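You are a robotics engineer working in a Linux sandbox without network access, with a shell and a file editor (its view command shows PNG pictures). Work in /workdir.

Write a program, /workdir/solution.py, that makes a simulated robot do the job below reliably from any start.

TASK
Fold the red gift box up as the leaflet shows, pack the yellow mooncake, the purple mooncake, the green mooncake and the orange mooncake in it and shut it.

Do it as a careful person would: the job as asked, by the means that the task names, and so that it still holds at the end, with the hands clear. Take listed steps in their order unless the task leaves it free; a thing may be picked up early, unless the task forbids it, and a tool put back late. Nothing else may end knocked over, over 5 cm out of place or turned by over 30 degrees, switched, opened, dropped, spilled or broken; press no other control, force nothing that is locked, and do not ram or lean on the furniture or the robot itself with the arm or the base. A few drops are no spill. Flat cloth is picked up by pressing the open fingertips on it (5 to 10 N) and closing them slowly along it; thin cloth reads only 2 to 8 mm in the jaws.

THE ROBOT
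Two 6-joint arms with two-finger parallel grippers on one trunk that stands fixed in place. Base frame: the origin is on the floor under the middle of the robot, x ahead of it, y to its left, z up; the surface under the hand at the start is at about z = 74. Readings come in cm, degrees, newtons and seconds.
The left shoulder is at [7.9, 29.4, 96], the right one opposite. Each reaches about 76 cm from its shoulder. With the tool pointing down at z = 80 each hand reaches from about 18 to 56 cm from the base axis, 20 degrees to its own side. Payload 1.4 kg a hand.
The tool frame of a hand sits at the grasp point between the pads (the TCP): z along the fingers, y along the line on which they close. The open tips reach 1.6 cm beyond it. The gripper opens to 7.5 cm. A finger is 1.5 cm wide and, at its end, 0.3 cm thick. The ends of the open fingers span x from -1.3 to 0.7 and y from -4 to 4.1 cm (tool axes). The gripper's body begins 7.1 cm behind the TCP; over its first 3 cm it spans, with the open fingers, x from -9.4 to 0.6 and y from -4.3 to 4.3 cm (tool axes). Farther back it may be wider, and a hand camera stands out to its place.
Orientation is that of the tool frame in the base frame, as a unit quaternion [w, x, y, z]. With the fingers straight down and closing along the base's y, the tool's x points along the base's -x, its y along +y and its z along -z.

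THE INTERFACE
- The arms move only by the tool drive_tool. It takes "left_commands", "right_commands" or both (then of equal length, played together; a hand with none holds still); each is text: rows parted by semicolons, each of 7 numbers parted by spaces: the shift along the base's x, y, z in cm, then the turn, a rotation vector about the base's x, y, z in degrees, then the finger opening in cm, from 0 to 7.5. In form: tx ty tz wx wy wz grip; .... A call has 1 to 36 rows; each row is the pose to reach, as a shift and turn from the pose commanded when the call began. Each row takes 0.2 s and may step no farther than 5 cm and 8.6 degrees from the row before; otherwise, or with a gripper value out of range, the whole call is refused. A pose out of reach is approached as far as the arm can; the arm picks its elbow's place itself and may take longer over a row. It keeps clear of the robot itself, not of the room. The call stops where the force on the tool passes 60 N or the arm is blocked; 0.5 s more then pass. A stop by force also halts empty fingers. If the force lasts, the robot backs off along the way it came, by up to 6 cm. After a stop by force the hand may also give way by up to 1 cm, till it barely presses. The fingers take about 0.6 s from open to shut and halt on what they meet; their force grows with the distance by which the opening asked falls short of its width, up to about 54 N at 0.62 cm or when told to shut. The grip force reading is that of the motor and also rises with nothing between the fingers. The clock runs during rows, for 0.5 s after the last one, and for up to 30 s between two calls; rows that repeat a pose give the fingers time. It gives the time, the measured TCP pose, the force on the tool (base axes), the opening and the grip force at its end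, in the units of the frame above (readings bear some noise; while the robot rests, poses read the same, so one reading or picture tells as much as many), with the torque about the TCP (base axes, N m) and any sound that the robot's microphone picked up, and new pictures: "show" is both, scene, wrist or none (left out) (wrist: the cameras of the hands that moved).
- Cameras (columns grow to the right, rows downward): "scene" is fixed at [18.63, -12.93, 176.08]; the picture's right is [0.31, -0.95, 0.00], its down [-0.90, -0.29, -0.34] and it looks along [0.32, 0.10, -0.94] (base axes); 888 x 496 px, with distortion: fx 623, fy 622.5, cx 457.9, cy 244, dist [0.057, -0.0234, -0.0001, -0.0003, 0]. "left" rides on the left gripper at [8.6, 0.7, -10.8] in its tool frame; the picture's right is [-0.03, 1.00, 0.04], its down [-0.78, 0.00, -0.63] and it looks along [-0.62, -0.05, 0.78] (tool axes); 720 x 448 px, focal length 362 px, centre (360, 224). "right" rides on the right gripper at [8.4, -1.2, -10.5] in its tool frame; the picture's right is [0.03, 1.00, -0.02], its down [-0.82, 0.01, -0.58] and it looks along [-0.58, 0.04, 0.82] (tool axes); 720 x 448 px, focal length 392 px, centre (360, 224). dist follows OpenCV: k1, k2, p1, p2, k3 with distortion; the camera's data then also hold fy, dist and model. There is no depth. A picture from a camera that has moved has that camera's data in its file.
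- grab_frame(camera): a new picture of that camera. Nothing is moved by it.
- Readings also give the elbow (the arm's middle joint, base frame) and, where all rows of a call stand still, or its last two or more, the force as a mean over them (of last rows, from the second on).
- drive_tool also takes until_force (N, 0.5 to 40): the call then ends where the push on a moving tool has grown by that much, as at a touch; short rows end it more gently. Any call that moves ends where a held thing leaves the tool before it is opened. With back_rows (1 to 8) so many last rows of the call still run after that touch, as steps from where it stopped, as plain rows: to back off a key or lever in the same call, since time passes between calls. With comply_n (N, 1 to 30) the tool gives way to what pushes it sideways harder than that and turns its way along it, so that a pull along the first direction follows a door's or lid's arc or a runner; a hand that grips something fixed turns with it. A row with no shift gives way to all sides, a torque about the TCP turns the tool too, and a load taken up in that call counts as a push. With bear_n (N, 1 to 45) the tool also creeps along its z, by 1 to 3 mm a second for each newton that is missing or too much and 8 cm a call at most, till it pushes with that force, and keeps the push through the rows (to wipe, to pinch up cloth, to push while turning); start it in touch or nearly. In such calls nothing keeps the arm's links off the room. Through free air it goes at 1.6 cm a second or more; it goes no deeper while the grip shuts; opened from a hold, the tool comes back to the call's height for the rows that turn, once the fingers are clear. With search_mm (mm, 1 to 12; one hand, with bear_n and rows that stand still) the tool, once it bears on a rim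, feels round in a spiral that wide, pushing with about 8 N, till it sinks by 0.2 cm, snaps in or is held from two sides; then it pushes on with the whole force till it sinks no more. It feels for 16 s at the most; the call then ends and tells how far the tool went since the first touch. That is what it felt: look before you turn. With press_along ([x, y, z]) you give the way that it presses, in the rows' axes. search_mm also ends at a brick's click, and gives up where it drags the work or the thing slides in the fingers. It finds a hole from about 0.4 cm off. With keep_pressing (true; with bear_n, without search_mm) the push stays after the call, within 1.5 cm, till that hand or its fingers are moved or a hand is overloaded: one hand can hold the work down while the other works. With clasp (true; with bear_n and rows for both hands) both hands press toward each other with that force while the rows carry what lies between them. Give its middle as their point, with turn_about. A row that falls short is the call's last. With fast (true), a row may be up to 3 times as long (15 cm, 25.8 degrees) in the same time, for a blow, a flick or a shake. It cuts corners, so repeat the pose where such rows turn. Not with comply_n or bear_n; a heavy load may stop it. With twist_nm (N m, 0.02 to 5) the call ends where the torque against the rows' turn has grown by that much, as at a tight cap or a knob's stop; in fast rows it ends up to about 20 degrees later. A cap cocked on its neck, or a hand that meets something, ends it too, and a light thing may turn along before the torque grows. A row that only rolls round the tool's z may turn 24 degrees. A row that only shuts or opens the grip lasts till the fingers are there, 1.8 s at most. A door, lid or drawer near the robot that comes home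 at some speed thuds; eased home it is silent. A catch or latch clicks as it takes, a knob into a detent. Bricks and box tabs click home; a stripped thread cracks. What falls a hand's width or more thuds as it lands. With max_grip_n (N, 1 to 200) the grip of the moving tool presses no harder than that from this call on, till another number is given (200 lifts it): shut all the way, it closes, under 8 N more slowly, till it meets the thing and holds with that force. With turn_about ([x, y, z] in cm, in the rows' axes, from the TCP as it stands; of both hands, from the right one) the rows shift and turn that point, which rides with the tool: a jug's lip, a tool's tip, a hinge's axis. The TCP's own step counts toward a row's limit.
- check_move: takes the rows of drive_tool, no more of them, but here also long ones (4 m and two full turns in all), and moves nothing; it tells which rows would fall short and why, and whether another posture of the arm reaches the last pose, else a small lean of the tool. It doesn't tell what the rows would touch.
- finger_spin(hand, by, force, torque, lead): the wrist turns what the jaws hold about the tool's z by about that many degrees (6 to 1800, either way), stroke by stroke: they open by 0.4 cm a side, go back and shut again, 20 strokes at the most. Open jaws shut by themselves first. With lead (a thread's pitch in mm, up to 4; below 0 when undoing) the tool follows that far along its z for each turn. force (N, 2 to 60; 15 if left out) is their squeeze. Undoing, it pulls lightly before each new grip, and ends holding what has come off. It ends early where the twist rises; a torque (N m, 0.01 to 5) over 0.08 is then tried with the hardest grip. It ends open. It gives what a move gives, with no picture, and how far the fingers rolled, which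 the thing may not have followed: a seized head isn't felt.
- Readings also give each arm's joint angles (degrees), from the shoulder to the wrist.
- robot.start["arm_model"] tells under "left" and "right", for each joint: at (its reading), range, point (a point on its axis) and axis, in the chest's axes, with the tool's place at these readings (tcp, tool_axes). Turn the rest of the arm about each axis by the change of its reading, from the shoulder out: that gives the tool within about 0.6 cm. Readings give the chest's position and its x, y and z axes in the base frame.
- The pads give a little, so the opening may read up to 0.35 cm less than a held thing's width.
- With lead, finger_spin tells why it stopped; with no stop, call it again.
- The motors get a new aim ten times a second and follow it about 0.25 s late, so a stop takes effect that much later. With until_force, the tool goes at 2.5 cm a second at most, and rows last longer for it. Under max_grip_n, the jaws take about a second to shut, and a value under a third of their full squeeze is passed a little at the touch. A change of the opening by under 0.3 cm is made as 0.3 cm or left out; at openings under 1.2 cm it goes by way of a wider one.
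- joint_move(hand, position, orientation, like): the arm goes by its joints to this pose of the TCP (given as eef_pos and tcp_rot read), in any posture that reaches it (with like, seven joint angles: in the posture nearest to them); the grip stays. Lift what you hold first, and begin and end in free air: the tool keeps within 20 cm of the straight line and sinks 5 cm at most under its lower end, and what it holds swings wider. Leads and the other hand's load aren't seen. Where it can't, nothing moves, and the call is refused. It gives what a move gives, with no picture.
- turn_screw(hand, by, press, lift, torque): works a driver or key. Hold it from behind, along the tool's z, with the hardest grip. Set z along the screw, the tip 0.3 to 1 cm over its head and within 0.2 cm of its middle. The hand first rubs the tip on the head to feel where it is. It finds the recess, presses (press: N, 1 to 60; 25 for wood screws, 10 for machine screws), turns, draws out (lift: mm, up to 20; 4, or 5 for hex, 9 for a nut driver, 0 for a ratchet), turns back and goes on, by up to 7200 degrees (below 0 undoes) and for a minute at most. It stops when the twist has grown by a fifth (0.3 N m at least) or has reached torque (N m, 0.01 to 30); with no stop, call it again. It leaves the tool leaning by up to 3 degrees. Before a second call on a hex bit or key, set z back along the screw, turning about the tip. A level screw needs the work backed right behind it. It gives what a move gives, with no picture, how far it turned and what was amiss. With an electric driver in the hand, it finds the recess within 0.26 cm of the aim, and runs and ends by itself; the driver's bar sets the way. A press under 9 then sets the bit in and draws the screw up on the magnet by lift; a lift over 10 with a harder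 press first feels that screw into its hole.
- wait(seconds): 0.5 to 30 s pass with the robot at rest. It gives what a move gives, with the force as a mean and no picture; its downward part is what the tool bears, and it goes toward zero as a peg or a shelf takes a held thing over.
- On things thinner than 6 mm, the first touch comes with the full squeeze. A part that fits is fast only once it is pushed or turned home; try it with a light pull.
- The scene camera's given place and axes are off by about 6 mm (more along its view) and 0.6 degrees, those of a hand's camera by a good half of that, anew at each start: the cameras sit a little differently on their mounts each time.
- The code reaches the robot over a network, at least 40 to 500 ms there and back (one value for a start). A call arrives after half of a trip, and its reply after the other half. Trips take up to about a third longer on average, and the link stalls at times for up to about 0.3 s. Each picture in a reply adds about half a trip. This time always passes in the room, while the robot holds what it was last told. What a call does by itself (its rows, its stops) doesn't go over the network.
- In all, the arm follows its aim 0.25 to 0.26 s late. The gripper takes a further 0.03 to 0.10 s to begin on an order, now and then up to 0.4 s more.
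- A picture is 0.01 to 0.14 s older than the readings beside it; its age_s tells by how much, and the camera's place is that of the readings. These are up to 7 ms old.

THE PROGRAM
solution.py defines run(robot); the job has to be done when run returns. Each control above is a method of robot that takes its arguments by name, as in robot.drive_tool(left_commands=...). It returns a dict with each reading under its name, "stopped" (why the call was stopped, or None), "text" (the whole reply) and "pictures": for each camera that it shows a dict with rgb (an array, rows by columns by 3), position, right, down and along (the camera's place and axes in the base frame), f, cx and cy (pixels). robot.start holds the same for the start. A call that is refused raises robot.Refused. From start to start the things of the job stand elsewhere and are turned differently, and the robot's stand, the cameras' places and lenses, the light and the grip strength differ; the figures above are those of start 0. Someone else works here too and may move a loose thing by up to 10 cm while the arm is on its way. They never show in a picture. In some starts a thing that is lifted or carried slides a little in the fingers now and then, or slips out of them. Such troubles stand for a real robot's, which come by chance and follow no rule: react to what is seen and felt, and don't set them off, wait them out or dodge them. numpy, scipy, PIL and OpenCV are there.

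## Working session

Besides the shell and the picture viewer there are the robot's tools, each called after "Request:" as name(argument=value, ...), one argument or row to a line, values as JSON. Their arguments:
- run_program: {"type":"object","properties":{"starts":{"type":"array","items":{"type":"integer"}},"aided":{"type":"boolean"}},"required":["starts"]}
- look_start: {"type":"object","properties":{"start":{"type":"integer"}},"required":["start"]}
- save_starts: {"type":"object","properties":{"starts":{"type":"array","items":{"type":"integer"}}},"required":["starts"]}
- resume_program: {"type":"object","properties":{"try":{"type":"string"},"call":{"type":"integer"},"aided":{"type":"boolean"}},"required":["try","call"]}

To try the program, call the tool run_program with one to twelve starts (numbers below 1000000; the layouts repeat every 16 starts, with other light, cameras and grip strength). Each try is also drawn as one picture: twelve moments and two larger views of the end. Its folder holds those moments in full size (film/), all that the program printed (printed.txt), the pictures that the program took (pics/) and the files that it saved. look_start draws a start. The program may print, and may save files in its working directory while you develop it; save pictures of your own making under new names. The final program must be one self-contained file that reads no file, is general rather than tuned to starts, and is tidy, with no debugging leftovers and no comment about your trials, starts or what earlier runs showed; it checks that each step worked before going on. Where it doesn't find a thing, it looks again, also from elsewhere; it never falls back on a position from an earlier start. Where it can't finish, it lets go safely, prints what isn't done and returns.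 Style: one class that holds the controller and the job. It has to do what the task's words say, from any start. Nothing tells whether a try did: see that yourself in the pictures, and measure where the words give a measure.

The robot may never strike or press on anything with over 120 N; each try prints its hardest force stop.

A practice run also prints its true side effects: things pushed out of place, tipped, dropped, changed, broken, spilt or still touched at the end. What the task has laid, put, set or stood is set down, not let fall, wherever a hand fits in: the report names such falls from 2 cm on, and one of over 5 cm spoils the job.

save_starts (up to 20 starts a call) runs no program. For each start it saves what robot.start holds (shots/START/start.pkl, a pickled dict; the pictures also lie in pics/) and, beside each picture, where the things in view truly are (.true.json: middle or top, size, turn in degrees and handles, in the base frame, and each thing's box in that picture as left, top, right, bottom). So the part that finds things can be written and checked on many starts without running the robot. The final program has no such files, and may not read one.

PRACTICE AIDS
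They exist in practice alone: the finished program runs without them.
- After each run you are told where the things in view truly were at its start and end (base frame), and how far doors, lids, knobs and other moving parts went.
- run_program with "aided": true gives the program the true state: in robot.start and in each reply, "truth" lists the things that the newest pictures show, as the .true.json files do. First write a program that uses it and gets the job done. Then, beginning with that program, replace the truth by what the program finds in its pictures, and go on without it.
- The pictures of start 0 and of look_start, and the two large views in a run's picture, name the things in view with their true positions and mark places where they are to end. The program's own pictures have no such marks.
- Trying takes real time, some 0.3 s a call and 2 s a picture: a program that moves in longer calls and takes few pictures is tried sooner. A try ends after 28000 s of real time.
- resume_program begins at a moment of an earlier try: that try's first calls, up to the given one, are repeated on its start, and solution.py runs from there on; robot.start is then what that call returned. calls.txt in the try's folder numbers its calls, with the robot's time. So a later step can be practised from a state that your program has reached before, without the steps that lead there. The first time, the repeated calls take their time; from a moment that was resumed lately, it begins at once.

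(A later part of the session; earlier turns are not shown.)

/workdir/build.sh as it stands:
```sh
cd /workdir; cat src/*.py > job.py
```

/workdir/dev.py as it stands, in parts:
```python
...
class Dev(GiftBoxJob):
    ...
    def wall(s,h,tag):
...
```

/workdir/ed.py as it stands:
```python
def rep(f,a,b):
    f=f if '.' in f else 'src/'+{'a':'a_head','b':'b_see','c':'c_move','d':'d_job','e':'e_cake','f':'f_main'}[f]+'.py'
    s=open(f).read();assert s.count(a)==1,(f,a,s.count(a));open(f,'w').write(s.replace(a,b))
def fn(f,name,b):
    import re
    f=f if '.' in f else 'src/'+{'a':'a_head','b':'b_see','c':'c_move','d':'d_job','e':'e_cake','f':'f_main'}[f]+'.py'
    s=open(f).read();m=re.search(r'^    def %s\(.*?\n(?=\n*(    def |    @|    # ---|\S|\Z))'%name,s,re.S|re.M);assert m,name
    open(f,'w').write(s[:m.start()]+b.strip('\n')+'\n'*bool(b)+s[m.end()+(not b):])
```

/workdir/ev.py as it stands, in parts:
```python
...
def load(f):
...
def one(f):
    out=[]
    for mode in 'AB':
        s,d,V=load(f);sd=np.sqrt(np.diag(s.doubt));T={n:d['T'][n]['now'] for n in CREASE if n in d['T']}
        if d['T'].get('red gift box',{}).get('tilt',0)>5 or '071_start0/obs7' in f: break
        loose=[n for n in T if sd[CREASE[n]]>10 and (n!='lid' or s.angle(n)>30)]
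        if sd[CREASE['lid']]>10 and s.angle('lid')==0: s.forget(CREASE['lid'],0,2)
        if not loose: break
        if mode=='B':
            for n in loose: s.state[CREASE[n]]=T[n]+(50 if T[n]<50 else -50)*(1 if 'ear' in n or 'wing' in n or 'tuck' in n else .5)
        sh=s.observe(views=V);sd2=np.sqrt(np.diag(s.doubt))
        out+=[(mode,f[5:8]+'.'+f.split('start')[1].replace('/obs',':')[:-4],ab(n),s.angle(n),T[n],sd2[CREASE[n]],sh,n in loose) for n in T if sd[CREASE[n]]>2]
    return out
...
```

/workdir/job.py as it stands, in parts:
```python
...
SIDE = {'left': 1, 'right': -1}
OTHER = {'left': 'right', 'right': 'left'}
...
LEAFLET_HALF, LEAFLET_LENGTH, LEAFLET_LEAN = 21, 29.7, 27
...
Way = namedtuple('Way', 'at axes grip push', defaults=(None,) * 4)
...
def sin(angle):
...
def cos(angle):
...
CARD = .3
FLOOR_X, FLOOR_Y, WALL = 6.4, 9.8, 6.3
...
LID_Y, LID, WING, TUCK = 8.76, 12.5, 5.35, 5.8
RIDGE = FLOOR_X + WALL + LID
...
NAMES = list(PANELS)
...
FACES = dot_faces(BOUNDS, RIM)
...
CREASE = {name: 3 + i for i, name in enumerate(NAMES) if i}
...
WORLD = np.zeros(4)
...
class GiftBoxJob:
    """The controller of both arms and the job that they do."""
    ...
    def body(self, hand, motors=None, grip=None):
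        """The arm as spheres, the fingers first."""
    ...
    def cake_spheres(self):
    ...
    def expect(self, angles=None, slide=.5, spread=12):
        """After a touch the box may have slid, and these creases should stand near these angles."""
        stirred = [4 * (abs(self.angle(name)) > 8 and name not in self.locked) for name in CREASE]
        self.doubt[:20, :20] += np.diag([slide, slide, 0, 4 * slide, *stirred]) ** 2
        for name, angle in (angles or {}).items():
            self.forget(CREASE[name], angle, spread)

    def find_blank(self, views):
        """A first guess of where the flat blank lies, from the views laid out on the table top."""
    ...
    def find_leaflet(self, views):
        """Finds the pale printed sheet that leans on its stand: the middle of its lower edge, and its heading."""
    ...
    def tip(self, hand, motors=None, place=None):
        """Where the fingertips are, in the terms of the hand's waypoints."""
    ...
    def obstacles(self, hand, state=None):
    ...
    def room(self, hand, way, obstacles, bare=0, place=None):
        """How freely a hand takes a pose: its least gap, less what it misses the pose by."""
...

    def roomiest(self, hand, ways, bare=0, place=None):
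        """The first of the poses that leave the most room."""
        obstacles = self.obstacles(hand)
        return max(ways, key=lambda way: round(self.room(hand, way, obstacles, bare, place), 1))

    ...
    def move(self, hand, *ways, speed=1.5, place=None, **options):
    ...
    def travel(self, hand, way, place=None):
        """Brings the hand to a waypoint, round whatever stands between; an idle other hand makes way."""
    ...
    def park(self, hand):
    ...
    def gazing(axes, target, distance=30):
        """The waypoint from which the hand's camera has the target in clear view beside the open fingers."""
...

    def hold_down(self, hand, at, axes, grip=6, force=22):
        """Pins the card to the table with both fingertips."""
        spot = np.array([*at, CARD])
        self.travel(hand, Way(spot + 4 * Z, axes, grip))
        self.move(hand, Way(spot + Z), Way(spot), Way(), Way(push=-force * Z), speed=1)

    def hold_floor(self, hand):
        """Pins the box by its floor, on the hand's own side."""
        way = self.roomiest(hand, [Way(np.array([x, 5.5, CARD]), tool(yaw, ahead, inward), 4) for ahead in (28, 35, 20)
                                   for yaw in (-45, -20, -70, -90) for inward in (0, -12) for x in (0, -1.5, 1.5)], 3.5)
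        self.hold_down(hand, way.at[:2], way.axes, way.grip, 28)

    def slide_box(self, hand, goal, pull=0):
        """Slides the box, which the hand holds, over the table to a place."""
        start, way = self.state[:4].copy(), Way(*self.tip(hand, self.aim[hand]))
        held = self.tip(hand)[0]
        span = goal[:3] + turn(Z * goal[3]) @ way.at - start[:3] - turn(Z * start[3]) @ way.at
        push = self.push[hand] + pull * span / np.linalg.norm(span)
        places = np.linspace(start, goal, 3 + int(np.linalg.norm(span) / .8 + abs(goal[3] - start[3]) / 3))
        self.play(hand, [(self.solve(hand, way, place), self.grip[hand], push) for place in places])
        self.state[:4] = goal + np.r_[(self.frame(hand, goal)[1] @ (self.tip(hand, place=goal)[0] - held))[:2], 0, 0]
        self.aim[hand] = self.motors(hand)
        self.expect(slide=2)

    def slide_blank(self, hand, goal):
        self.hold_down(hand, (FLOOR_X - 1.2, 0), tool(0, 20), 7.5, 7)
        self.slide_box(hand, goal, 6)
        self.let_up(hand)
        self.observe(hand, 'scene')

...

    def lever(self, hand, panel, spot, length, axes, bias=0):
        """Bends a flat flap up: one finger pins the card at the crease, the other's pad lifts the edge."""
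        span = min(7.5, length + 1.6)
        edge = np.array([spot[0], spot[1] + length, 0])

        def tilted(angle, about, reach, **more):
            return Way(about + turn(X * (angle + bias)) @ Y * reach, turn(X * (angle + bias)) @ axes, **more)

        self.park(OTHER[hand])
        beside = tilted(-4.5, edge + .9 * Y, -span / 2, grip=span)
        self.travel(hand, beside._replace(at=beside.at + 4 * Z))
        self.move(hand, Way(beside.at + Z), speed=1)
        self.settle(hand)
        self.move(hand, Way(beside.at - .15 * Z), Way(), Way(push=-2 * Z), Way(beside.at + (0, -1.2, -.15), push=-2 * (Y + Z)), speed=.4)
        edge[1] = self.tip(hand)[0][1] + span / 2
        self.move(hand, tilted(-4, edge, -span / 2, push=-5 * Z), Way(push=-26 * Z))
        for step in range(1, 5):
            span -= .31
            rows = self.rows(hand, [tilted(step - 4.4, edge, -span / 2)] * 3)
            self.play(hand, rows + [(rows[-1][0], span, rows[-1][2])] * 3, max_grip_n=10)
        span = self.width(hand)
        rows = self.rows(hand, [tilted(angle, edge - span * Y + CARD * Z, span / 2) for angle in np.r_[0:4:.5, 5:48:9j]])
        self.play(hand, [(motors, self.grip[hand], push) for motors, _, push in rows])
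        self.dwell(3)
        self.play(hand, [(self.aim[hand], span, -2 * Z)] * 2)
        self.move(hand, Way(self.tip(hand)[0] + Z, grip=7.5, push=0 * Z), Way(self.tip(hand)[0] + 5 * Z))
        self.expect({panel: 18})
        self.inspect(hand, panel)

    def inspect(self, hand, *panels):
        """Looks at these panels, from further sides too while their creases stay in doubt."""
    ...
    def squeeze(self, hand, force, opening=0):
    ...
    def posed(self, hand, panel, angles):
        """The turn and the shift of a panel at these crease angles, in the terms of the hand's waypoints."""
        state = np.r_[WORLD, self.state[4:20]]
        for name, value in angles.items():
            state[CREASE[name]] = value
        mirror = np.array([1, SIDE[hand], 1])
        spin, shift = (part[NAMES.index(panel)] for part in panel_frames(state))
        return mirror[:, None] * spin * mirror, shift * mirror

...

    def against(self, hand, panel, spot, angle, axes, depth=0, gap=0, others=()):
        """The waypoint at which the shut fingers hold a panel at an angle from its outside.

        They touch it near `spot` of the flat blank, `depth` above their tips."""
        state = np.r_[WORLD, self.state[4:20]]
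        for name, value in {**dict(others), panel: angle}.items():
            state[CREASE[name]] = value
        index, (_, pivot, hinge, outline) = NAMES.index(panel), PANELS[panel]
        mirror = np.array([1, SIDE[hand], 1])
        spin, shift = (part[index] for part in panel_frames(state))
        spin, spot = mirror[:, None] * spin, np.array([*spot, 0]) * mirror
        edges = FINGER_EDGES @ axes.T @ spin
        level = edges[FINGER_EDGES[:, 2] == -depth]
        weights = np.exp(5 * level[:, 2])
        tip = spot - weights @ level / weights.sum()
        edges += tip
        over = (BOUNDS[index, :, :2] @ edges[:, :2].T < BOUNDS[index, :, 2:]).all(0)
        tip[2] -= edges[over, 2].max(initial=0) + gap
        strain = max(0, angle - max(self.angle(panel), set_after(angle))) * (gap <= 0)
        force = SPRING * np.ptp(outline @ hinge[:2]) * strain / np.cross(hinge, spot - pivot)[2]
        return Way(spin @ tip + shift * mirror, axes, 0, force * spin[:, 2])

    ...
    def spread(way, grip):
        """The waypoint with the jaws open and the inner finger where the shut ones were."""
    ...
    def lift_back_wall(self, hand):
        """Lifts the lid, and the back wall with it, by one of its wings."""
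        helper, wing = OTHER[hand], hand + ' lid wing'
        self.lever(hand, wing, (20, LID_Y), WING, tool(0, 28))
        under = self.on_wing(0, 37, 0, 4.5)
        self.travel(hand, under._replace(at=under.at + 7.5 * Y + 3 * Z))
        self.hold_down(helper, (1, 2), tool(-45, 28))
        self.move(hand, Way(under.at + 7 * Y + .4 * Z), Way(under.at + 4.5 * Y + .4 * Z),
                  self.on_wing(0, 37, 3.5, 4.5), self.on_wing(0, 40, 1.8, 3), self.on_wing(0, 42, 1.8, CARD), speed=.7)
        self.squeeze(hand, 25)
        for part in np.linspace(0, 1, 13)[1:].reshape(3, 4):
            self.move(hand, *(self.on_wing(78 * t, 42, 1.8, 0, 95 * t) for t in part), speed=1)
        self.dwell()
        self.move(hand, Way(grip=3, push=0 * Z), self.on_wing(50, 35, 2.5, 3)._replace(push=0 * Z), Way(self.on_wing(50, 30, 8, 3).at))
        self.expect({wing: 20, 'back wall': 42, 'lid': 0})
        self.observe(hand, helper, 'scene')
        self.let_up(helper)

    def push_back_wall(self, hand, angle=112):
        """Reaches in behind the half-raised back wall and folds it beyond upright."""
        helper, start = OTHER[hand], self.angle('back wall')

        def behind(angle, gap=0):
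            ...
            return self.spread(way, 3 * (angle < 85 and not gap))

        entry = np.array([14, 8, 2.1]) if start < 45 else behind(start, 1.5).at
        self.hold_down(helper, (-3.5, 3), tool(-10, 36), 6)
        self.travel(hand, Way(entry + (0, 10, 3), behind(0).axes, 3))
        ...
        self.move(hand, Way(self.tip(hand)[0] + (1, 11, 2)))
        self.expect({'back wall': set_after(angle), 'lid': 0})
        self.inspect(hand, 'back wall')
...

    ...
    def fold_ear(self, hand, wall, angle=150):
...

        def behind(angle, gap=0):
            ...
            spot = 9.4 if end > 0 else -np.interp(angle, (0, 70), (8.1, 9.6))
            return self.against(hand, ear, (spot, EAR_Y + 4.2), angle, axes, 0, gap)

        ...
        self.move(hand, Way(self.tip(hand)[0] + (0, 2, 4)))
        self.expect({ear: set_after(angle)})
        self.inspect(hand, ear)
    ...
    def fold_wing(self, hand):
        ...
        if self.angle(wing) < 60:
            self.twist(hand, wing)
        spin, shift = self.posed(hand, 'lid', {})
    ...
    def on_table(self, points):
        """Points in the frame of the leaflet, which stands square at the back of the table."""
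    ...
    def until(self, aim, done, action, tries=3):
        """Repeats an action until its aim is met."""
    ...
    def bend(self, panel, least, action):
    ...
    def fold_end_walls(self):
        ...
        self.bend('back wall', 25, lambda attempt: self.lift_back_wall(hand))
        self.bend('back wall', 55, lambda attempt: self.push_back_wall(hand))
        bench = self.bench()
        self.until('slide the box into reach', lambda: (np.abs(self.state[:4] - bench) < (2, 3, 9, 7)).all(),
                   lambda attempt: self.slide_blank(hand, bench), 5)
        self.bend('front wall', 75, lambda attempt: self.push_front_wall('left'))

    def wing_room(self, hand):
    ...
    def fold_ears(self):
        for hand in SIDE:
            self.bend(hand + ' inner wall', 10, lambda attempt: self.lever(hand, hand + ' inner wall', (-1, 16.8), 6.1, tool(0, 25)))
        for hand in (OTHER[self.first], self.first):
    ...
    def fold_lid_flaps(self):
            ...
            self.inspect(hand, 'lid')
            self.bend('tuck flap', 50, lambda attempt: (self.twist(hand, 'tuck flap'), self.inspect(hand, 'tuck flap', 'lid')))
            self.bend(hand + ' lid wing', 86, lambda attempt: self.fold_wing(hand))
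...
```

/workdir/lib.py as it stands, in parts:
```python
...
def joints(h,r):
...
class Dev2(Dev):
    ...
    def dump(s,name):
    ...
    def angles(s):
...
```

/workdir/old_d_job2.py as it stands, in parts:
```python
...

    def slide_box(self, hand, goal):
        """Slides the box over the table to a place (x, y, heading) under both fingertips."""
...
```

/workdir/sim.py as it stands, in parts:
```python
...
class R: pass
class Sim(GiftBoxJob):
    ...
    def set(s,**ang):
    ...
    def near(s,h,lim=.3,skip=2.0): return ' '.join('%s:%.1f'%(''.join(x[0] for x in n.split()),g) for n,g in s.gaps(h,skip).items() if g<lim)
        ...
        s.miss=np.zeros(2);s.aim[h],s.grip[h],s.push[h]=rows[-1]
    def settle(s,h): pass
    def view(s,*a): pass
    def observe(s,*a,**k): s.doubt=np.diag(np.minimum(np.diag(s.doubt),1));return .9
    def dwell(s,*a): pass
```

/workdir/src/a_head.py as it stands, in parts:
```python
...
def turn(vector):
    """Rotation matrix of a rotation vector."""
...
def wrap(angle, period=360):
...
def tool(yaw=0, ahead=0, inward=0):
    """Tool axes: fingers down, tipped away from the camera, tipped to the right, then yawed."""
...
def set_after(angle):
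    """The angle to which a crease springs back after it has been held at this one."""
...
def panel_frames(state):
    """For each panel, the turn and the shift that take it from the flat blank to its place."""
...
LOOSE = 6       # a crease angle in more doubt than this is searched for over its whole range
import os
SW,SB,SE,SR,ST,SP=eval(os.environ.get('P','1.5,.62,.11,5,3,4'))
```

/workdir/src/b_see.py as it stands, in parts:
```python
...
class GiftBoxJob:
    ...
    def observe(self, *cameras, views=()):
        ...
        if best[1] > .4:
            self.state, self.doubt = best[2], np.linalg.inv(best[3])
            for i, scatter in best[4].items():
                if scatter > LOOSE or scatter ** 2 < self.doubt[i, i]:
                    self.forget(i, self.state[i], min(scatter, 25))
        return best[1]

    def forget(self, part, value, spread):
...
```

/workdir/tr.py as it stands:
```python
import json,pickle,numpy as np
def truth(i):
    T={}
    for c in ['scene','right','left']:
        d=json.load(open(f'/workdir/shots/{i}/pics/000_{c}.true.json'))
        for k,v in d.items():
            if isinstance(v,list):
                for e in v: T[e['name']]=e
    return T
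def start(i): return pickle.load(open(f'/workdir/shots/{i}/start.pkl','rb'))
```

```bash
cd /workdir && python3 - <<'EOF'
from ed import *
rep('b',"""            self.state, self.doubt = best[2], np.linalg.inv(best[3])
            for i, scatter in best[4].items():
                if scatter > LOOSE or scatter ** 2 < self.doubt[i, i]:
                    self.forget(i, self.state[i], min(scatter, 25))
""","""            before, self.state, self.doubt = self.state, best[2], np.linalg.inv(best[3])
            for i, scatter in best[4].items():
                if scatter > LOOSE:
                    self.forget(i, before[i], max(spread[i], 8))
                elif scatter ** 2 < self.doubt[i, i]:
                    self.forget(i, self.state[i], scatter)
""")
s=open('src/a_head.py').read();open('src/a_head.py','w').write(s[:s.index('import os\nSW')])
s=open('src/b_see.py').read()
import re
for k,v in zip('SW,SB,SE,SR,ST,SP'.split(','),'1.5,.62,.11,5,3,4'.split(',')): s=re.sub(r'\b%s\b'%k,v,s)
open('src/b_see.py','w').write(s)
EOF
sh build.sh; cat > t19.py <<'EOF'
from sim import *
s=Sim(bw=88,fw=88,ow=90,wt=87,iw=93,fe=90,be=90,lw=95,tf=55)
ob=s.obstacles('left')
for d in (31,38):
  for tz in (12,15):
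    print('d',d,'z',tz)
    for ahead in (20,35,50,65):
        print(ahead,' '.join('%6.1f'%s.room('left',s.gazing(tool(yaw,ahead,inw),np.array([4,2,tz]),d),ob) for yaw,inw in ((-20,0),(-20,20),(-40,0),(-60,0),(-60,-20),(-75,0),(-75,-25),(-95,-25))))
EOF
python3 t19.py
```

```text
d 31 z 12
20    2.0    2.0    2.0    2.0    2.0    2.0    2.0    2.0
35    2.0    2.0    2.0    2.0    2.0    2.0    2.0    2.0
50    2.0    2.0    2.0    2.0    2.0    2.0    2.0    2.0
65   -0.6   -0.6    2.0    2.0    2.0    2.0    2.0    2.0
d 31 z 15
20    2.0    2.0    2.0    2.0    2.0    2.0    2.0    2.0
35    2.0    2.0    2.0    2.0    2.0    2.0    2.0    2.0
50    2.0    2.0    2.0    2.0    2.0    2.0    2.0    2.0
65    1.4    1.3    2.0    2.0    2.0    2.0    2.0    2.0
d 38 z 12
20    2.0    2.0    2.0    2.0    2.0    1.7    2.0    2.0
35    2.0    2.0    2.0    2.0    2.0    2.0    2.0    2.0
50    2.0    2.0    2.0    2.0    2.0    2.0    2.0    2.0
65   -1.9   -1.9   -0.5    2.0    2.0    2.0    2.0    0.1
d 38 z 15
20    2.0    2.0    2.0    1.8    2.0    0.6    2.0    2.0
35    2.0    2.0    2.0    2.0    2.0    2.0    2.0    2.0
50    2.0    2.0    2.0    2.0    2.0    2.0    2.0    2.0
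65    1.1    1.0    1.5    2.0    2.0    2.0    2.0    0.1
```

```bash
cd /workdir && cat > t19.py <<'EOF'
from sim import *
import pickle
s=Sim();d=pickle.load(open('runs/096_start3/at260.pkl','rb'));s.state=d['state'];s.set(liw=27,fw=84,bw=44,fe=-45)
for l in open('runs/096_start3/joints.txt'):
    w=l.split()
    if w[0] in('274','276','277'):
        s.aim['left']=np.array(w[9:15],float);s.grip['left']=7;p,a=s.tip('left');print(w[0],p,a[:,2],a[:,1],p+a[:,1]*3.5,p-a[:,1]*3.5,s.near('left',1.5,0))
EOF
python3 t19.py; sed -n '/^ 294 lever/,/^ 323 OBS/p' runs/096_start3/log.txt | grep -v settle | cut -c1-130; grep -A12 'fold the left inner' runs/070_start0/log.txt | grep lever | cut -c1-100;  ls runs/096_start3/film
```

```text
274 [-1.4 18.1  2.4] [ 0.4  0.6 -0.7] [0.  0.7 0.7] [-1.3 20.6  4.8] [-1.4 15.7 -0.1] fw:1.3 lfe:1.3 low:-0.3 lwt:0.3 liw:1.0
276 [-1.2 18.5  3.1] [ 0.4  0.7 -0.6] [0.  0.7 0.7] [-1.2 20.8  5.7] [-1.2 16.1  0.5] fw:1.4 lfe:1.4 low:-0.1 lwt:-0.1 liw:0.5
277 [-1.2 18.6  8.7] [ 0.4  0.7 -0.6] [-0.   0.7  0.7] [-1.2 20.9 11.3] [-1.1 16.3  6.1] 
 294 lever r -1.3,20.6,-0.2 e -0.3,0.5,-0.4 w7.3   
 295 lever r -1.3,20.4,-0.2 e -0.3,0.2,-0.3 w7.1   
 296 lever r -1.4,20.3,-0.3 e -0.4,-0.1,-0.3 w6.7   
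 297 lever r -0.8,18.2,2.3 e 0.2,-0.9,-0.5 w6.2   
 299 lever r -0.7,18.5,3.0 e 0.3,-0.5,0.2 w6.7   
 300 lever r -0.5,18.4,8.3 e 0.2,-0.1,0.3 w7.5   
.301 travel r -5.0,26.9,15.0 e -0.1,0.2,0.2 w7.5   
 303 OBS rs 0.90 0.9,-0.5,-0.1,0.4 fw=85 bw=48 lfe=-41?(-45) liw=23? rfe=-45 rlw=28 0.4s
-- fold the right inner wall 303 AGAIN1
.304 travel l -9.7,37.1,22.3 e 0.3,0.1,0.0 w7.5   
.305 travel r -1.5,20.0,3.9 e -0.5,-0.0,-0.4 w7.5   
 306 lever r -1.1,20.0,1.1 e -0.1,-0.1,-0.2 w7.5   
 311 lever r -0.6,19.5,0.4 e 0.4,0.7,0.2 w7.5   
 312 lever r -1.2,20.4,-0.0 e -0.2,0.8,-0.3 w7.5   
 313 lever r -1.3,20.4,-0.2 e -0.3,0.7,-0.4 w7.3   
 314 lever r -1.5,20.4,-0.4 e -0.5,0.6,-0.6 w7.3   
 315 lever r -1.4,20.3,-0.4 e -0.4,0.3,-0.5 w7.3   
 316 lever r -1.4,20.2,-0.4 e -0.4,0.0,-0.4 w7.3   
 317 lever r -1.1,18.1,2.3 e -0.1,-0.3,-0.7 w6.2   rwt=7 riw=46
 319 lever r -0.8,18.4,3.2 e 0.2,-0.0,0.2 w7.2   rwt=1 riw=22
 320 lever r -0.6,18.3,8.5 e 0.2,-0.1,0.3 w7.5   box(45.3 -1.5 77.3 4 t21)
 321 travel r -5.0,27.0,15.1 e -0.1,0.3,0.2 w7.5   box(46.5 -1.4 79.4 4 t42)
 323 OBS rs 0.26 -0.7,-0.7,-4.5,0.4 fw=85? bw=48? lfe=-41?(-45) liw=23? rfe=-45? rlw=28? riw=18?(22) 4.7s
 232 lever l -1.3,20.2,1.0 e -0.3,0.2,-0.3 w7.5   
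 236 lever l -0.6,19.8,0.3 e 0.4,1.0,0.2 w7.5   
 237 lever l -1.6,20.1,-0.5 e -0.6,0.3,-0.7 w7.5   
 238 lever l -1.6,20.2,-0.5 e -0.6,0.2,-0.7 w7.1   box(46.5 3.1 74.2 -7 t0)
 239 lever l -1.8,20.3,-0.7 e -0.8,0.2,-0.8 w6.8   
 240 lever l -1.8,20.1,-0.7 e -0.8,-0.2,-0.8 w6.6   
 241 lever l -1.8,20.0,-0.7 e -0.8,-0.4,-0.7 w6.6   
00_0s.png
01_55s.png
02_86s.png
03_169s.png
04_326s.png
05_446s.png
06_515s.png
07_629s.png
08_702s.png
09_794s.png
10_855s.png
11_910s.png
```

```bash
cd /workdir && python3 so.py -096.3:280 -096.3:303 && cp v/m.png v/m1.png; grep -B1 -A3 '^ 24[2-5] lever' runs/070_start0/log.txt | cut -c1-120 | head; sed -n '275,279p' runs/096_start3/calls.txt | cut -c1-420
```

```text
 241 lever l -1.8,20.0,-0.7 e -0.8,-0.4,-0.7 w6.6   
 242 lever l -1.0,18.7,1.9 e -0.0,-0.5,-0.8 w6.2   lwt=7 liw=43
 244 lever l -0.9,18.9,2.9 e 0.1,-0.3,0.1 w6.5   lwt=0 liw=21
 245 lever l -0.6,19.1,8.4 e 0.2,0.1,0.5 w7.5   
.246 travel l -4.9,27.2,15.0 e 0.0,0.4,0.1 w7.5   
 248 OBS ls 0.88 -0.0,-0.4,-0.3,-0.5 fw=84 bw=45 lfe=-45 llw=24 liw=23 rfe=-44? 0.1s
-- fold the right inner wall 248
275 508.2 s wait
276 509.8 s drive_tool
277 511.3 s drive_tool
278 514.6 s drive_tool
279 514.8 s grab_frame
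```

View /workdir/v/m1.png

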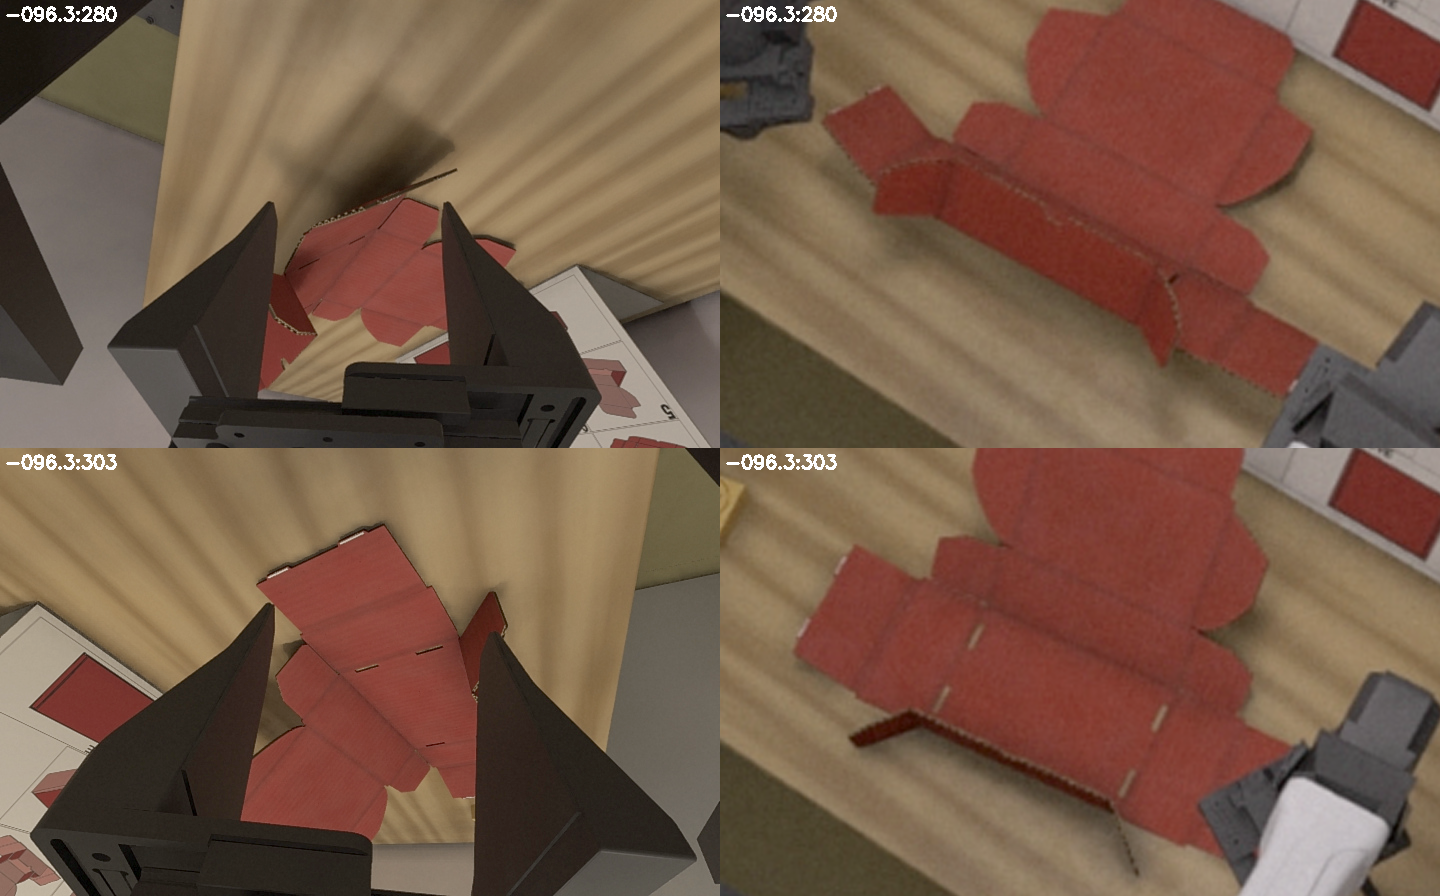

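```bash
cd /workdir && python3 - <<'EOF'
from ed import *
fn('c','obstacles','''
    def bent(self, angles):
        """The estimate with some creases at other angles."""
        state = self.state.copy()
        for name, angle in (angles or {}).items():
            state[CREASE[name]] = angle
        return state

    def obstacles(self, hand, angles=None):
        turns, shifts = panel_frames(self.bent(angles))
        card = np.einsum('pij,pj->pi', turns[FACES[0], :, :2], FACES[1]) + shifts[FACES[0]]
        return cKDTree(card), np.vstack([self.body(OTHER[hand]), self.cake_spheres()])
''')
fn('c','roomiest','''
    def roomiest(self, hand, ways, bare=0, place=None, angles=None):
        """The first of the poses that leave the most room."""
        obstacles = self.obstacles(hand, angles)
        return max(ways, key=lambda way: round(self.room(hand, way, obstacles, bare, place), 1))
''')
rep('d',"""        state = np.r_[WORLD, self.state[4:20]]
        for name, value in angles.items():
            state[CREASE[name]] = value
        mirror = np.array([1, SIDE[hand], 1])
        spin, shift = (part[NAMES.index(panel)] for part in panel_frames(state))
""","""        mirror = np.array([1, SIDE[hand], 1])
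        spin, shift = (part[NAMES.index(panel)] for part in panel_frames(np.r_[WORLD, self.bent(angles)[4:]]))
""")
rep('d',"""        state = np.r_[WORLD, self.state[4:20]]
        for name, value in {**dict(others), panel: angle}.items():
            state[CREASE[name]] = value
""","")
rep('d',"(part[index] for part in panel_frames(state))","(part[index] for part in panel_frames(np.r_[WORLD, self.bent({panel: angle})[4:]]))")
rep('d','''axes, depth=0, gap=0, others=()):
        """The waypoint at which the shut fingers hold a panel at an angle from its outside.

        They touch it near `spot` of the flat blank, `depth` above their tips."""''','''axes, gap=0):
        """The waypoint at which the shut fingers hold a panel at an angle, near a spot of its outside."""''')
rep('d',"FINGER_EDGES[:, 2] == -depth","FINGER_EDGES[:, 2] == 0")
rep('d',"angle, axes, 0, gap)","angle, axes, gap)")
fn('d','hold_floor','''
    def hold_floor(self, hand, wall):
        """Pins the box by its floor, clear of the lid up to this angle of the back wall."""
        ways = [Way(np.array([x, 3, CARD]), tool(yaw, ahead, inward), 0) for x in (-1, -3) for ahead in (25, 35)
                for yaw, inward in ((-45, 0), (-15, 0), (-50, -15), (-75, -15), (-75, -28), (-100, -28), (-100, 0))]
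        way = self.roomiest(hand, ways, 4.5, angles={'back wall': wall})
        self.hold_down(hand, way.at[:2], way.axes, way.grip, 24)
''')
rep('d',"def hold_down(self, hand, at, axes, grip=6, force=22):\n        \"\"\"Pins the card to the table with both fingertips.","def hold_down(self, hand, at, axes, grip, force):\n        \"\"\"Pins the card to the table.")
rep('d',"def slide_box(self, hand, goal, pull=0):","def slide_box(self, hand, goal):")
rep('d',"        push = self.push[hand] + pull * span / np.linalg.norm(span)\n","")
rep('d',"self.grip[hand], push) for place in places]","self.grip[hand], self.push[hand]) for place in places]")
fn('d','slide_blank','''
    def astride_flap(self, hand, flap, angle, grip=0, away=0):
        """The waypoint with the jaws astride a wing or the tuck of the raised lid."""
        x, y = (RIDGE + 2.2, 6.2) if flap == 'tuck flap' else (FLOOR_X + WALL + 4.5, LID_Y + 2.8)
        spin, shift = self.posed(hand, flap, {flap: angle})
        return Way(spin @ (x, y + away, CARD / 2) + shift, spin @ turn(Y * 90) @ tool(-90, 72), grip)

    def take_flap(self, hand, flap):
        self.travel(hand, self.astride_flap(hand, flap, self.angle(flap), 4, 6))
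        self.move(hand, self.astride_flap(hand, flap, self.angle(flap), 4), speed=1)
        self.settle(hand)
        self.squeeze(hand, 50)

    def slide_blank(self, hand, goal):
        wing = hand + ' lid wing'
        self.park(OTHER[hand])
        self.take_flap(hand, wing)
        self.slide_box(hand, goal)
        self.move(hand, Way(grip=3), Way(), self.astride_flap(hand, wing, self.angle(wing), 3, 6))
        self.inspect(hand, 'back wall')
''')
fn('d','twist','''
    def twist(self, hand, flap, most):
        """Pinches a flap of the upright lid and turns it over."""
        rest = set_after(most)
        self.take_flap(hand, flap)
        self.move(hand, *(self.astride_flap(hand, flap, angle) for angle in np.linspace(self.angle(flap), most, 9)), speed=.7)
        self.dwell()
        self.move(hand, *(self.astride_flap(hand, flap, angle) for angle in np.linspace(most, rest, 4)))
        self.move(hand, Way(grip=3), Way(), self.astride_flap(hand, flap, rest, 3, 6))
        self.expect({flap: rest})
''')
rep('d',"self.twist(hand, wing)","self.twist(hand, wing, 104)")
rep('f',"self.twist(hand, 'tuck flap')","self.twist(hand, 'tuck flap', 116)")
rep('d',"axes, bias=0):","axes):")
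rep('d',"Way(about + turn(X * (angle + bias)) @ Y * reach, turn(X * (angle + bias)) @ axes, **more)","Way(about + turn(X * angle) @ Y * reach, turn(X * angle) @ axes, **more)")
rep('d',"Way(self.tip(hand)[0] + Z, grip=7.5, push=0 * Z), Way(self.tip(hand)[0] + 5 * Z))","Way(self.tip(hand)[0] + (.7, .7, 1), grip=7.5, push=0 * Z), Way(self.tip(hand)[0] + (1.5, 4, 5)))")
rep('f',"(-1, 16.8), 6.1","(.3, 16.8), 6.1")
rep('d',"self.hold_down(helper, (1, 2), tool(-45, 28))","self.hold_floor(helper, 90)")
rep('d',"self.hold_down(helper, (-3.5, 3), tool(-10, 36), 6)","self.hold_floor(helper, angle)")
rep('d',"self.expect({wing: 20, 'back wall': 42, 'lid': 0})\n        self.observe(hand, helper, 'scene')","self.expect({wing: 25, 'back wall': 40})\n        self.inspect(hand, 'back wall', wing)")
rep('d',"set_after(angle), 'lid': 0})","set_after(angle)})")
rep('b',"stirred = [4 * (abs(self.angle(name)) > 8 and name not in self.locked) for name in CREASE]","stirred = [(4 if abs(self.angle(name)) > 8 else name == 'lid') * (name not in self.locked) for name in CREASE]")
fn('f','bench','''
    def bench(self, depth=21):
        """The place for the box at which both hands reach all round it, with so much room before the leaflet."""
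        def cost(place):
            corners = self.on_table(place[:3] + np.array([(-12.7, 12, 0), (-12.7, -12, 0), (-5, 24, 0), (-5, -24, 0),
                                                          (depth, 10, 0), (depth, -10, 0)]) @ turn(Z * place[3]).T)[:, 0]
            return (np.sum(((place - (44, 0, place[2], 0)) / (2, 4, 1, 7)) ** 2) + np.linalg.norm(place[:2] - self.state[:2]) / 5
                    + max(0, self.table_front - corners.min()) ** 2 / 4 + max(0, corners.max()) ** 2 * (depth - 20) / 4)

        return min((np.array([x, y, self.state[2], heading]) for x in range(34, 50) for y in range(-8, 9, 2)
                    for heading in range(-15, 16, 3)), key=cost)

    def bring_to(self, place):
        self.until('slide the box into reach', lambda: (np.abs(self.state[:4] - place) < (2, 3, 9, 7)).all(),
                   lambda attempt: self.slide_blank(self.first, place))
''')
rep('f',"""        self.bend('back wall', 55, lambda attempt: self.push_back_wall(hand))
        bench = self.bench()
        self.until('slide the box into reach', lambda: (np.abs(self.state[:4] - bench) < (2, 3, 9, 7)).all(),
                   lambda attempt: self.slide_blank(hand, bench), 5)
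""","""        self.bring_to(self.bench(26))
        self.bend('back wall', 52, lambda attempt: self.push_back_wall(hand))
        self.bring_to(self.bench())
""")
EOF
sh build.sh; cat > t20.py <<'EOF'
from sim import *
import sys
for i in (map(int,sys.argv[1:]) if sys.argv[1:] else range(16)):
    T=tr.truth(i);b=T['red gift box'];s=Sim((*b['centre'][:2],b['centre'][2]-.15,wrap(b['yaw']+90)))
    L=[e for n,e in T.items() if 'leaflet' in n or 'instruc' in n][0];h=wrap(L['yaw']+90)
    s.leaflet=np.r_[np.array(L['centre'][:2])-LEAFLET_LENGTH/2*sin(27)*np.array([cos(h),sin(h)]),s.state[2],h]
    s.table_front=s.on_table(s.obstacles('left')[0].data)[:,0].min()-1
    print('##',i,s.state[:4],s.leaflet,[round(s.wing_room(h)) for h in SIDE],s.bench(26),s.bench())
    try: s.fold_end_walls()
    except Unfinished as e: print('EXC',e)
    for w in s.warn:
        if 'travel' not in w or re.search(r'-[1-9]|miss [1-9]',w): print('   ',re.sub('fold_end_walls>|bend>|until>','',w))
EOF
python3 t20.py 2>&1 | cut -c1-150 | grep -v 'table:-0.[0-9]$\|table:0.[0-9]$' | head -120
```

```text
Traceback (most recent call last):
  File "/workdir/t20.py", line 5, in <module>
    L=[e for n,e in T.items() if 'leaflet' in n or 'instruc' in n][0];h=wrap(L['yaw']+90)
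      ~~~~~~~~~~~~~~~~~~~~~~~~~~~~~~~~~~~~~~~~~~~~~~~~~~~~~~~~~~~~^^^
IndexError: list index out of range
```

```bash
cd /workdir && python3 -c "
import tr
print([n for n in tr.truth(1) if 'gift box ' not in n])"; grep -n leaflet t*.py | cut -c1-260 | head
```

```text
['red gift box', 'yellow mooncake', 'purple mooncake', 'green mooncake', 'orange mooncake']
t13.py:10:    s.find_leaflet(V);o=[]
t13.py:13:        l=(q.place[:3]-s.leaflet[:3])@turn(Z*s.leaflet[3])
t13.py:17:    print(i,'%d %d %d'%tuple(s.leaflet[[0,1,3]]),'|'.join(o))
t20.py:5:    L=[e for n,e in T.items() if 'leaflet' in n or 'instruc' in n][0];h=wrap(L['yaw']+90)
t20.py:6:    s.leaflet=np.r_[np.array(L['centre'][:2])-LEAFLET_LENGTH/2*sin(27)*np.array([cos(h),sin(h)]),s.state[2],h]
t20.py:8:    print('##',i,s.state[:4],s.leaflet,[round(s.wing_room(h)) for h in SIDE],s.bench(26),s.bench())
```

```bash
cd /workdir && cat > t21.py <<'EOF'
from sim import *
import pickle
o={}
for i in range(16):
    r=R();r.start=tr.start(i);s=GiftBoxJob(r);V=[s.view(c,p) for c,p in r.start['pictures'].items()];s.find_blank(V);s.observe(views=V);s.find_leaflet(V);o[i]=s.leaflet
pickle.dump(o,open('leaf.pkl','wb'))
EOF
python3 t21.py; sed -i '5d' t20.py; sed -i "5s/.*/    s.leaflet=pickle.load(open('leaf.pkl','rb'))[i];s.leaflet[2]=s.state[2]/; s/^import sys/import sys,pickle/" t20.py; python3 t20.py 2>&1 | cut -c1-150 | grep -v '[lr] table:-\?0.[0-9]$' | head -120
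```

```text
## 0 [41.1  4.8 74.   2. ] [72.   4.  74.  -0.3] [7, 4] [44.  2. 74.  0.] [44.  2. 74.  0.]
    lift_back_wall>lever l  miss 0.0cm 6deg
    lift_back_wall l  miss 0.0cm 8deg
    push_back_wall>inspect>travel l  miss 1.4cm 16deg
## 1 [ 30.5  -1.2  73.1 -54. ] [ 62.  -10.   73.1 -12.7] [3, -18] [39.   4.  73.1 -9. ] [42.   0.  73.1  0. ]
    inspect>travel l  miss 3.6cm 47deg
    lift_back_wall>hold_floor>hold_down r trunk:0.0
    lift_back_wall l  miss 0.1cm 25deg
    lift_back_wall l  miss 0.1cm 19deg
    lift_back_wall>inspect>travel l  miss 4.6cm 27deg
    lift_back_wall>let_up r trunk:0.0
    bring_to>slide_blank>take_flap l  miss 0.1cm 27deg
    bring_to>slide_blank l  miss 0.5cm 11deg
    push_back_wall l  miss 0.0cm 8deg
    bring_to>slide_blank>inspect>travel l  miss 1.8cm 19deg
## 2 [31.3  3.1 74.9 13. ] [62.  12.  74.9 18. ] [4, 7] [39.  -4.  74.9  3. ] [43.   0.  74.9  0. ]
    lift_back_wall>lever>inspect>travel r  miss 3.6cm 24deg
    lift_back_wall r  miss 0.0cm 8deg
    bring_to>slide_blank>inspect>travel r  miss 2.4cm 23deg
## 3 [41.1 -5.2 74.8  3. ] [ 76.  -10.   74.8  -0.5] [4, 7] [44.  -2.  74.8  0. ] [44.  -2.  74.8  0. ]
    inspect>travel l  miss 1.2cm 24deg
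    lift_back_wall>lever r  miss 0.0cm 6deg
    lift_back_wall r  miss 0.0cm 6deg
    push_back_wall>inspect>travel r  miss 1.4cm 17deg
## 4 [37.2  1.9 73.1  3. ] [ 68.   -8.   73.1 -13.7] [7, 6] [42.   2.  73.1  0. ] [44.   0.  73.1  0. ]
    lift_back_wall l  miss 0.0cm 12deg
    bring_to>slide_blank>inspect>travel l  miss 2.1cm 20deg
    push_back_wall>inspect>travel l  miss 2.2cm 27deg
## 5 [ 32.4  -5.8  74.8 -18. ] [ 68.  -12.   74.8 -10. ] [7, 3] [43.   0.  74.8 -3. ] [44.   0.  74.8  0. ]
    inspect>travel l  miss 2.3cm 23deg
    lift_back_wall>lever l  miss 0.0cm 9deg
    lift_back_wall>lever>inspect>travel l  miss 1.2cm 20deg
    lift_back_wall l  miss 0.0cm 6deg
    lift_back_wall>inspect>travel l  miss 3.1cm 28deg
    push_back_wall l  miss 0.0cm 5deg
    push_back_wall>inspect>travel l  miss 1.0cm 15deg
## 6 [45.2 13.5 73.  37. ] [80.  24.  73.  13.2] [6, -65] [45.  2. 73.  0.] [45.  2. 73.  0.]
    inspect>travel l  miss 2.5cm 57deg
    lift_back_wall>lever>park>travel r  miss 2.5cm 57deg
    lift_back_wall>lever l  miss 0.0cm 6deg
    lift_back_wall l  miss 0.1cm 15deg
    push_back_wall l  miss 0.0cm 6deg
## 7 [41.7 15.5 74.8 20. ] [78.  26.  74.8 14.9] [8, -22] [45.   2.  74.8  3. ] [45.   2.  74.8  3. ]
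    lift_back_wall l  miss 0.0cm 10deg
    push_back_wall>inspect>travel l  miss 1.0cm 14deg
## 8 [ 23.3 -22.5  73.6 -40. ] [ 46.  -42.   73.6 -38.9] [-14, -15] [44.  -2.  73.6 -3. ] [44.  -2.  73.6 -3. ]
EXC the right hand has no free way
    lift_back_wall>lever l  miss 0.1cm 19deg
    lift_back_wall>lever l  miss 0.1cm 19deg
    lift_back_wall>lever l  miss 0.1cm 19deg
    lift_back_wall>lever l  miss 0.1cm 19deg
    lift_back_wall>lever l  miss 0.2cm 19deg
    lift_back_wall>lever l arm:0.1 miss 0.3cm 33deg
    lift_back_wall>lever l arm:-0.7
## 9 [34.4 10.7 73.3 10. ] [68.  18.  73.3  7.8] [7, 4] [43.   2.  73.3  0. ] [44.   2.  73.3  0. ]
    lift_back_wall l  miss 0.0cm 14deg
    bring_to>slide_blank>inspect>travel l  miss 1.2cm 14deg
    push_back_wall l leaf:-0.3
    push_back_wall>inspect>travel l  miss 2.2cm 21deg
## 10 [39.6 -2.  74.4 25. ] [74.   4.  74.4  3.1] [5, 3] [44.   0.  74.4  0. ] [44.   0.  74.4  0. ]
    lift_back_wall>lever l  miss 0.1cm 13deg
    lift_back_wall l  miss 0.0cm 12deg
## 11 [45.4 11.4 74.8 20. ] [82.  10.  74.8 -0. ] [6, -26] [44.   2.  74.8  0. ] [44.   2.  74.8  0. ]
    lift_back_wall>lever l  miss 0.0cm 8deg
    lift_back_wall>lever>inspect>travel l  miss 2.5cm 28deg
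    lift_back_wall l  miss 0.0cm 9deg
    push_back_wall>inspect>travel l  miss 1.4cm 17deg
## 12 [ 38.4 -12.4  73.3 -12. ] [ 72.  -18.   73.3  -7. ] [-3, 7] [44.  -2.  73.3  0. ] [44.  -2.  73.3  0. ]
    lift_back_wall r  miss 0.0cm 12deg
    push_back_wall>inspect>travel r  miss 1.3cm 15deg
## 13 [31.5 10.6 74.9 14. ] [64.  12.  74.9  3.6] [5, 5] [39.   0.  74.9  3. ] [43.   2.  74.9  0. ]
    lift_back_wall>lever r  miss 0.1cm 16deg
    lift_back_wall>lever>inspect>travel r  miss 1.6cm 19deg
    lift_back_wall r  miss 0.0cm 7deg
    bring_to>slide_blank>inspect>travel r  miss 2.6cm 29deg
    push_back_wall>inspect>travel r  miss 3.6cm 35deg
    bring_to>slide_blank>inspect>travel r  miss 1.4cm 16deg
## 14 [40.5  7.6 73.4 18. ] [76.   4.  73.4  3. ] [6, -4] [44.   2.  73.4  0. ] [44.   2.  73.4  0. ]
    lift_back_wall l  miss 0.1cm 14deg
    push_back_wall>inspect>travel l  miss 1.3cm 15deg
## 15 [32.3 -4.9 74.5 -5. ] [ 64.  -10.   74.5   1.6] [6, 6] [38.  -2.  74.5  0. ] [43.   0.  74.5  0. ]
    lift_back_wall>lever l  miss 0.0cm 8deg
    lift_back_wall l  miss 0.0cm 10deg
    bring_to>slide_blank>inspect>travel l  miss 2.5cm 28deg
    push_back_wall>inspect>travel l  miss 3.3cm 32deg
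    bring_to>slide_blank>inspect>travel l  miss 1.3cm 16deg
```

```bash
cd /workdir && python3 - <<'EOF'
from ed import *
rep('sim.py',"    def settle(s,h): pass","    def room(s,*a,**k):\n        m=getattr(s,'miss',np.zeros(2));r=super().room(*a,**k);s.miss=m;return r\n    def settle(s,h): pass")
EOF
cat > t22.py <<'EOF'
from sim import *
import sys,pickle
for i,H in ((1,(-35,-25,-15)),(8,(-25,-15,0,12))):
  for hd in H:
    T=tr.truth(i);b=T['red gift box'];p=np.r_[b['centre'][:2],b['centre'][2]-.15];h0=wrap(b['yaw']+90)
    s=Sim((*(p+turn(Z*h0)@X*-4+turn(Z*hd)@X*4),hd));s.leaflet=pickle.load(open('leaf.pkl','rb'))[i];s.leaflet[2]=s.state[2]
    s.table_front=s.on_table(s.obstacles('left')[0].data)[:,0].min()-1
    print('##',i,s.state[:4],s.on_table(s.obstacles('left')[0].data)[:,0].max(),[round(s.wing_room(h)) for h in SIDE],s.bench(26),s.bench())
    try: s.fold_end_walls()
    except Unfinished as e: print('EXC',e)
    for w in s.warn:
        if 'travel' not in w or re.search(r'-[1-9]|miss [1-9]',w): print('   ',re.sub('fold_end_walls>|bend>|until>','',w))
EOF
python3 t22.py 2>&1 | cut -c1-150 | grep -v '[lr] table:-\?0.[0-9]$' | uniq | head -60; python3 mont.py 2 700 shots/1/pics/000_scene.png shots/8/pics/000_scene.png
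```

```text
## 1 [ 31.4  -0.3  73.1 -35. ] -1.0824205281363923 [6, 1] [39.   4.  73.1 -9. ] [42.   0.  73.1  0. ]
    lift_back_wall l  miss 0.1cm 12deg
    lift_back_wall l  miss 0.0cm 6deg
    bring_to>slide_blank>take_flap l  miss 0.1cm 13deg
    bring_to>slide_blank l  miss 0.5cm 11deg
    push_back_wall l  miss 0.0cm 8deg
## 1 [ 31.8   0.3  73.1 -25. ] -0.32683649566933676 [8, 3] [39.   4.  73.1 -9. ] [42.   0.  73.1  0. ]
    lift_back_wall l  miss 0.0cm 6deg
    bring_to>slide_blank>take_flap>travel l  miss 1.1cm 20deg
    bring_to>slide_blank>take_flap l  miss 0.1cm 5deg
    bring_to>slide_blank l  miss 0.5cm 11deg
    push_back_wall l  miss 0.0cm 8deg
## 1 [ 32.    1.   73.1 -15. ] -0.487857714807285 [8, 5] [39.   4.  73.1 -9. ] [42.   0.  73.1  0. ]
    lift_back_wall l  miss 0.0cm 9deg
    bring_to>slide_blank l  miss 0.5cm 11deg
    push_back_wall l  miss 0.0cm 8deg
## 8 [ 23.9 -21.6  73.6 -25. ] 1.3668694448807208 [-2, -9] [44.  -2.  73.6  0. ] [44.  -2.  73.6  0. ]
EXC the right hand has no free way
    lift_back_wall>lever l  miss 0.0cm 7deg
    lift_back_wall>lever l  miss 0.1cm 8deg
    lift_back_wall>lever l  miss 0.2cm 30deg
## 8 [ 24.1 -21.   73.6 -15. ] 0.46483239799008635 [1, -13] [44.  -2.  73.6  0. ] [44.  -2.  73.6  0. ]
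    lift_back_wall>lever l  miss 0.2cm 28deg
    lift_back_wall>hold_floor>hold_down r trunk:-0.8
    lift_back_wall l  miss 0.0cm 7deg
    lift_back_wall>let_up r arm:-1.6 trunk:-0.8
## 8 [ 24.2 -19.9  73.6   0. ] -2.700288261231585 [3, -20] [44.  -2.  73.6  0. ] [44.  -2.  73.6  0. ]
    lift_back_wall>lever l  miss 0.1cm 26deg
    lift_back_wall>hold_floor>hold_down r trunk:-0.4
    lift_back_wall l  miss 0.0cm 9deg
    lift_back_wall>let_up r trunk:0.0
## 8 [ 24.1 -19.1  73.6  12. ] -6.364743131985763 [-6, -17] [44.  -2.  73.6  0. ] [44.  -2.  73.6  0. ]
    lift_back_wall>lever l  miss 0.7cm 28deg
    lift_back_wall>hold_floor>hold_down r trunk:0.1
    lift_back_wall l trunk:-2.5 miss 0.0cm 9deg
    lift_back_wall l trunk:-2.5
    lift_back_wall>let_up r arm:-0.4 trunk:0.2
```

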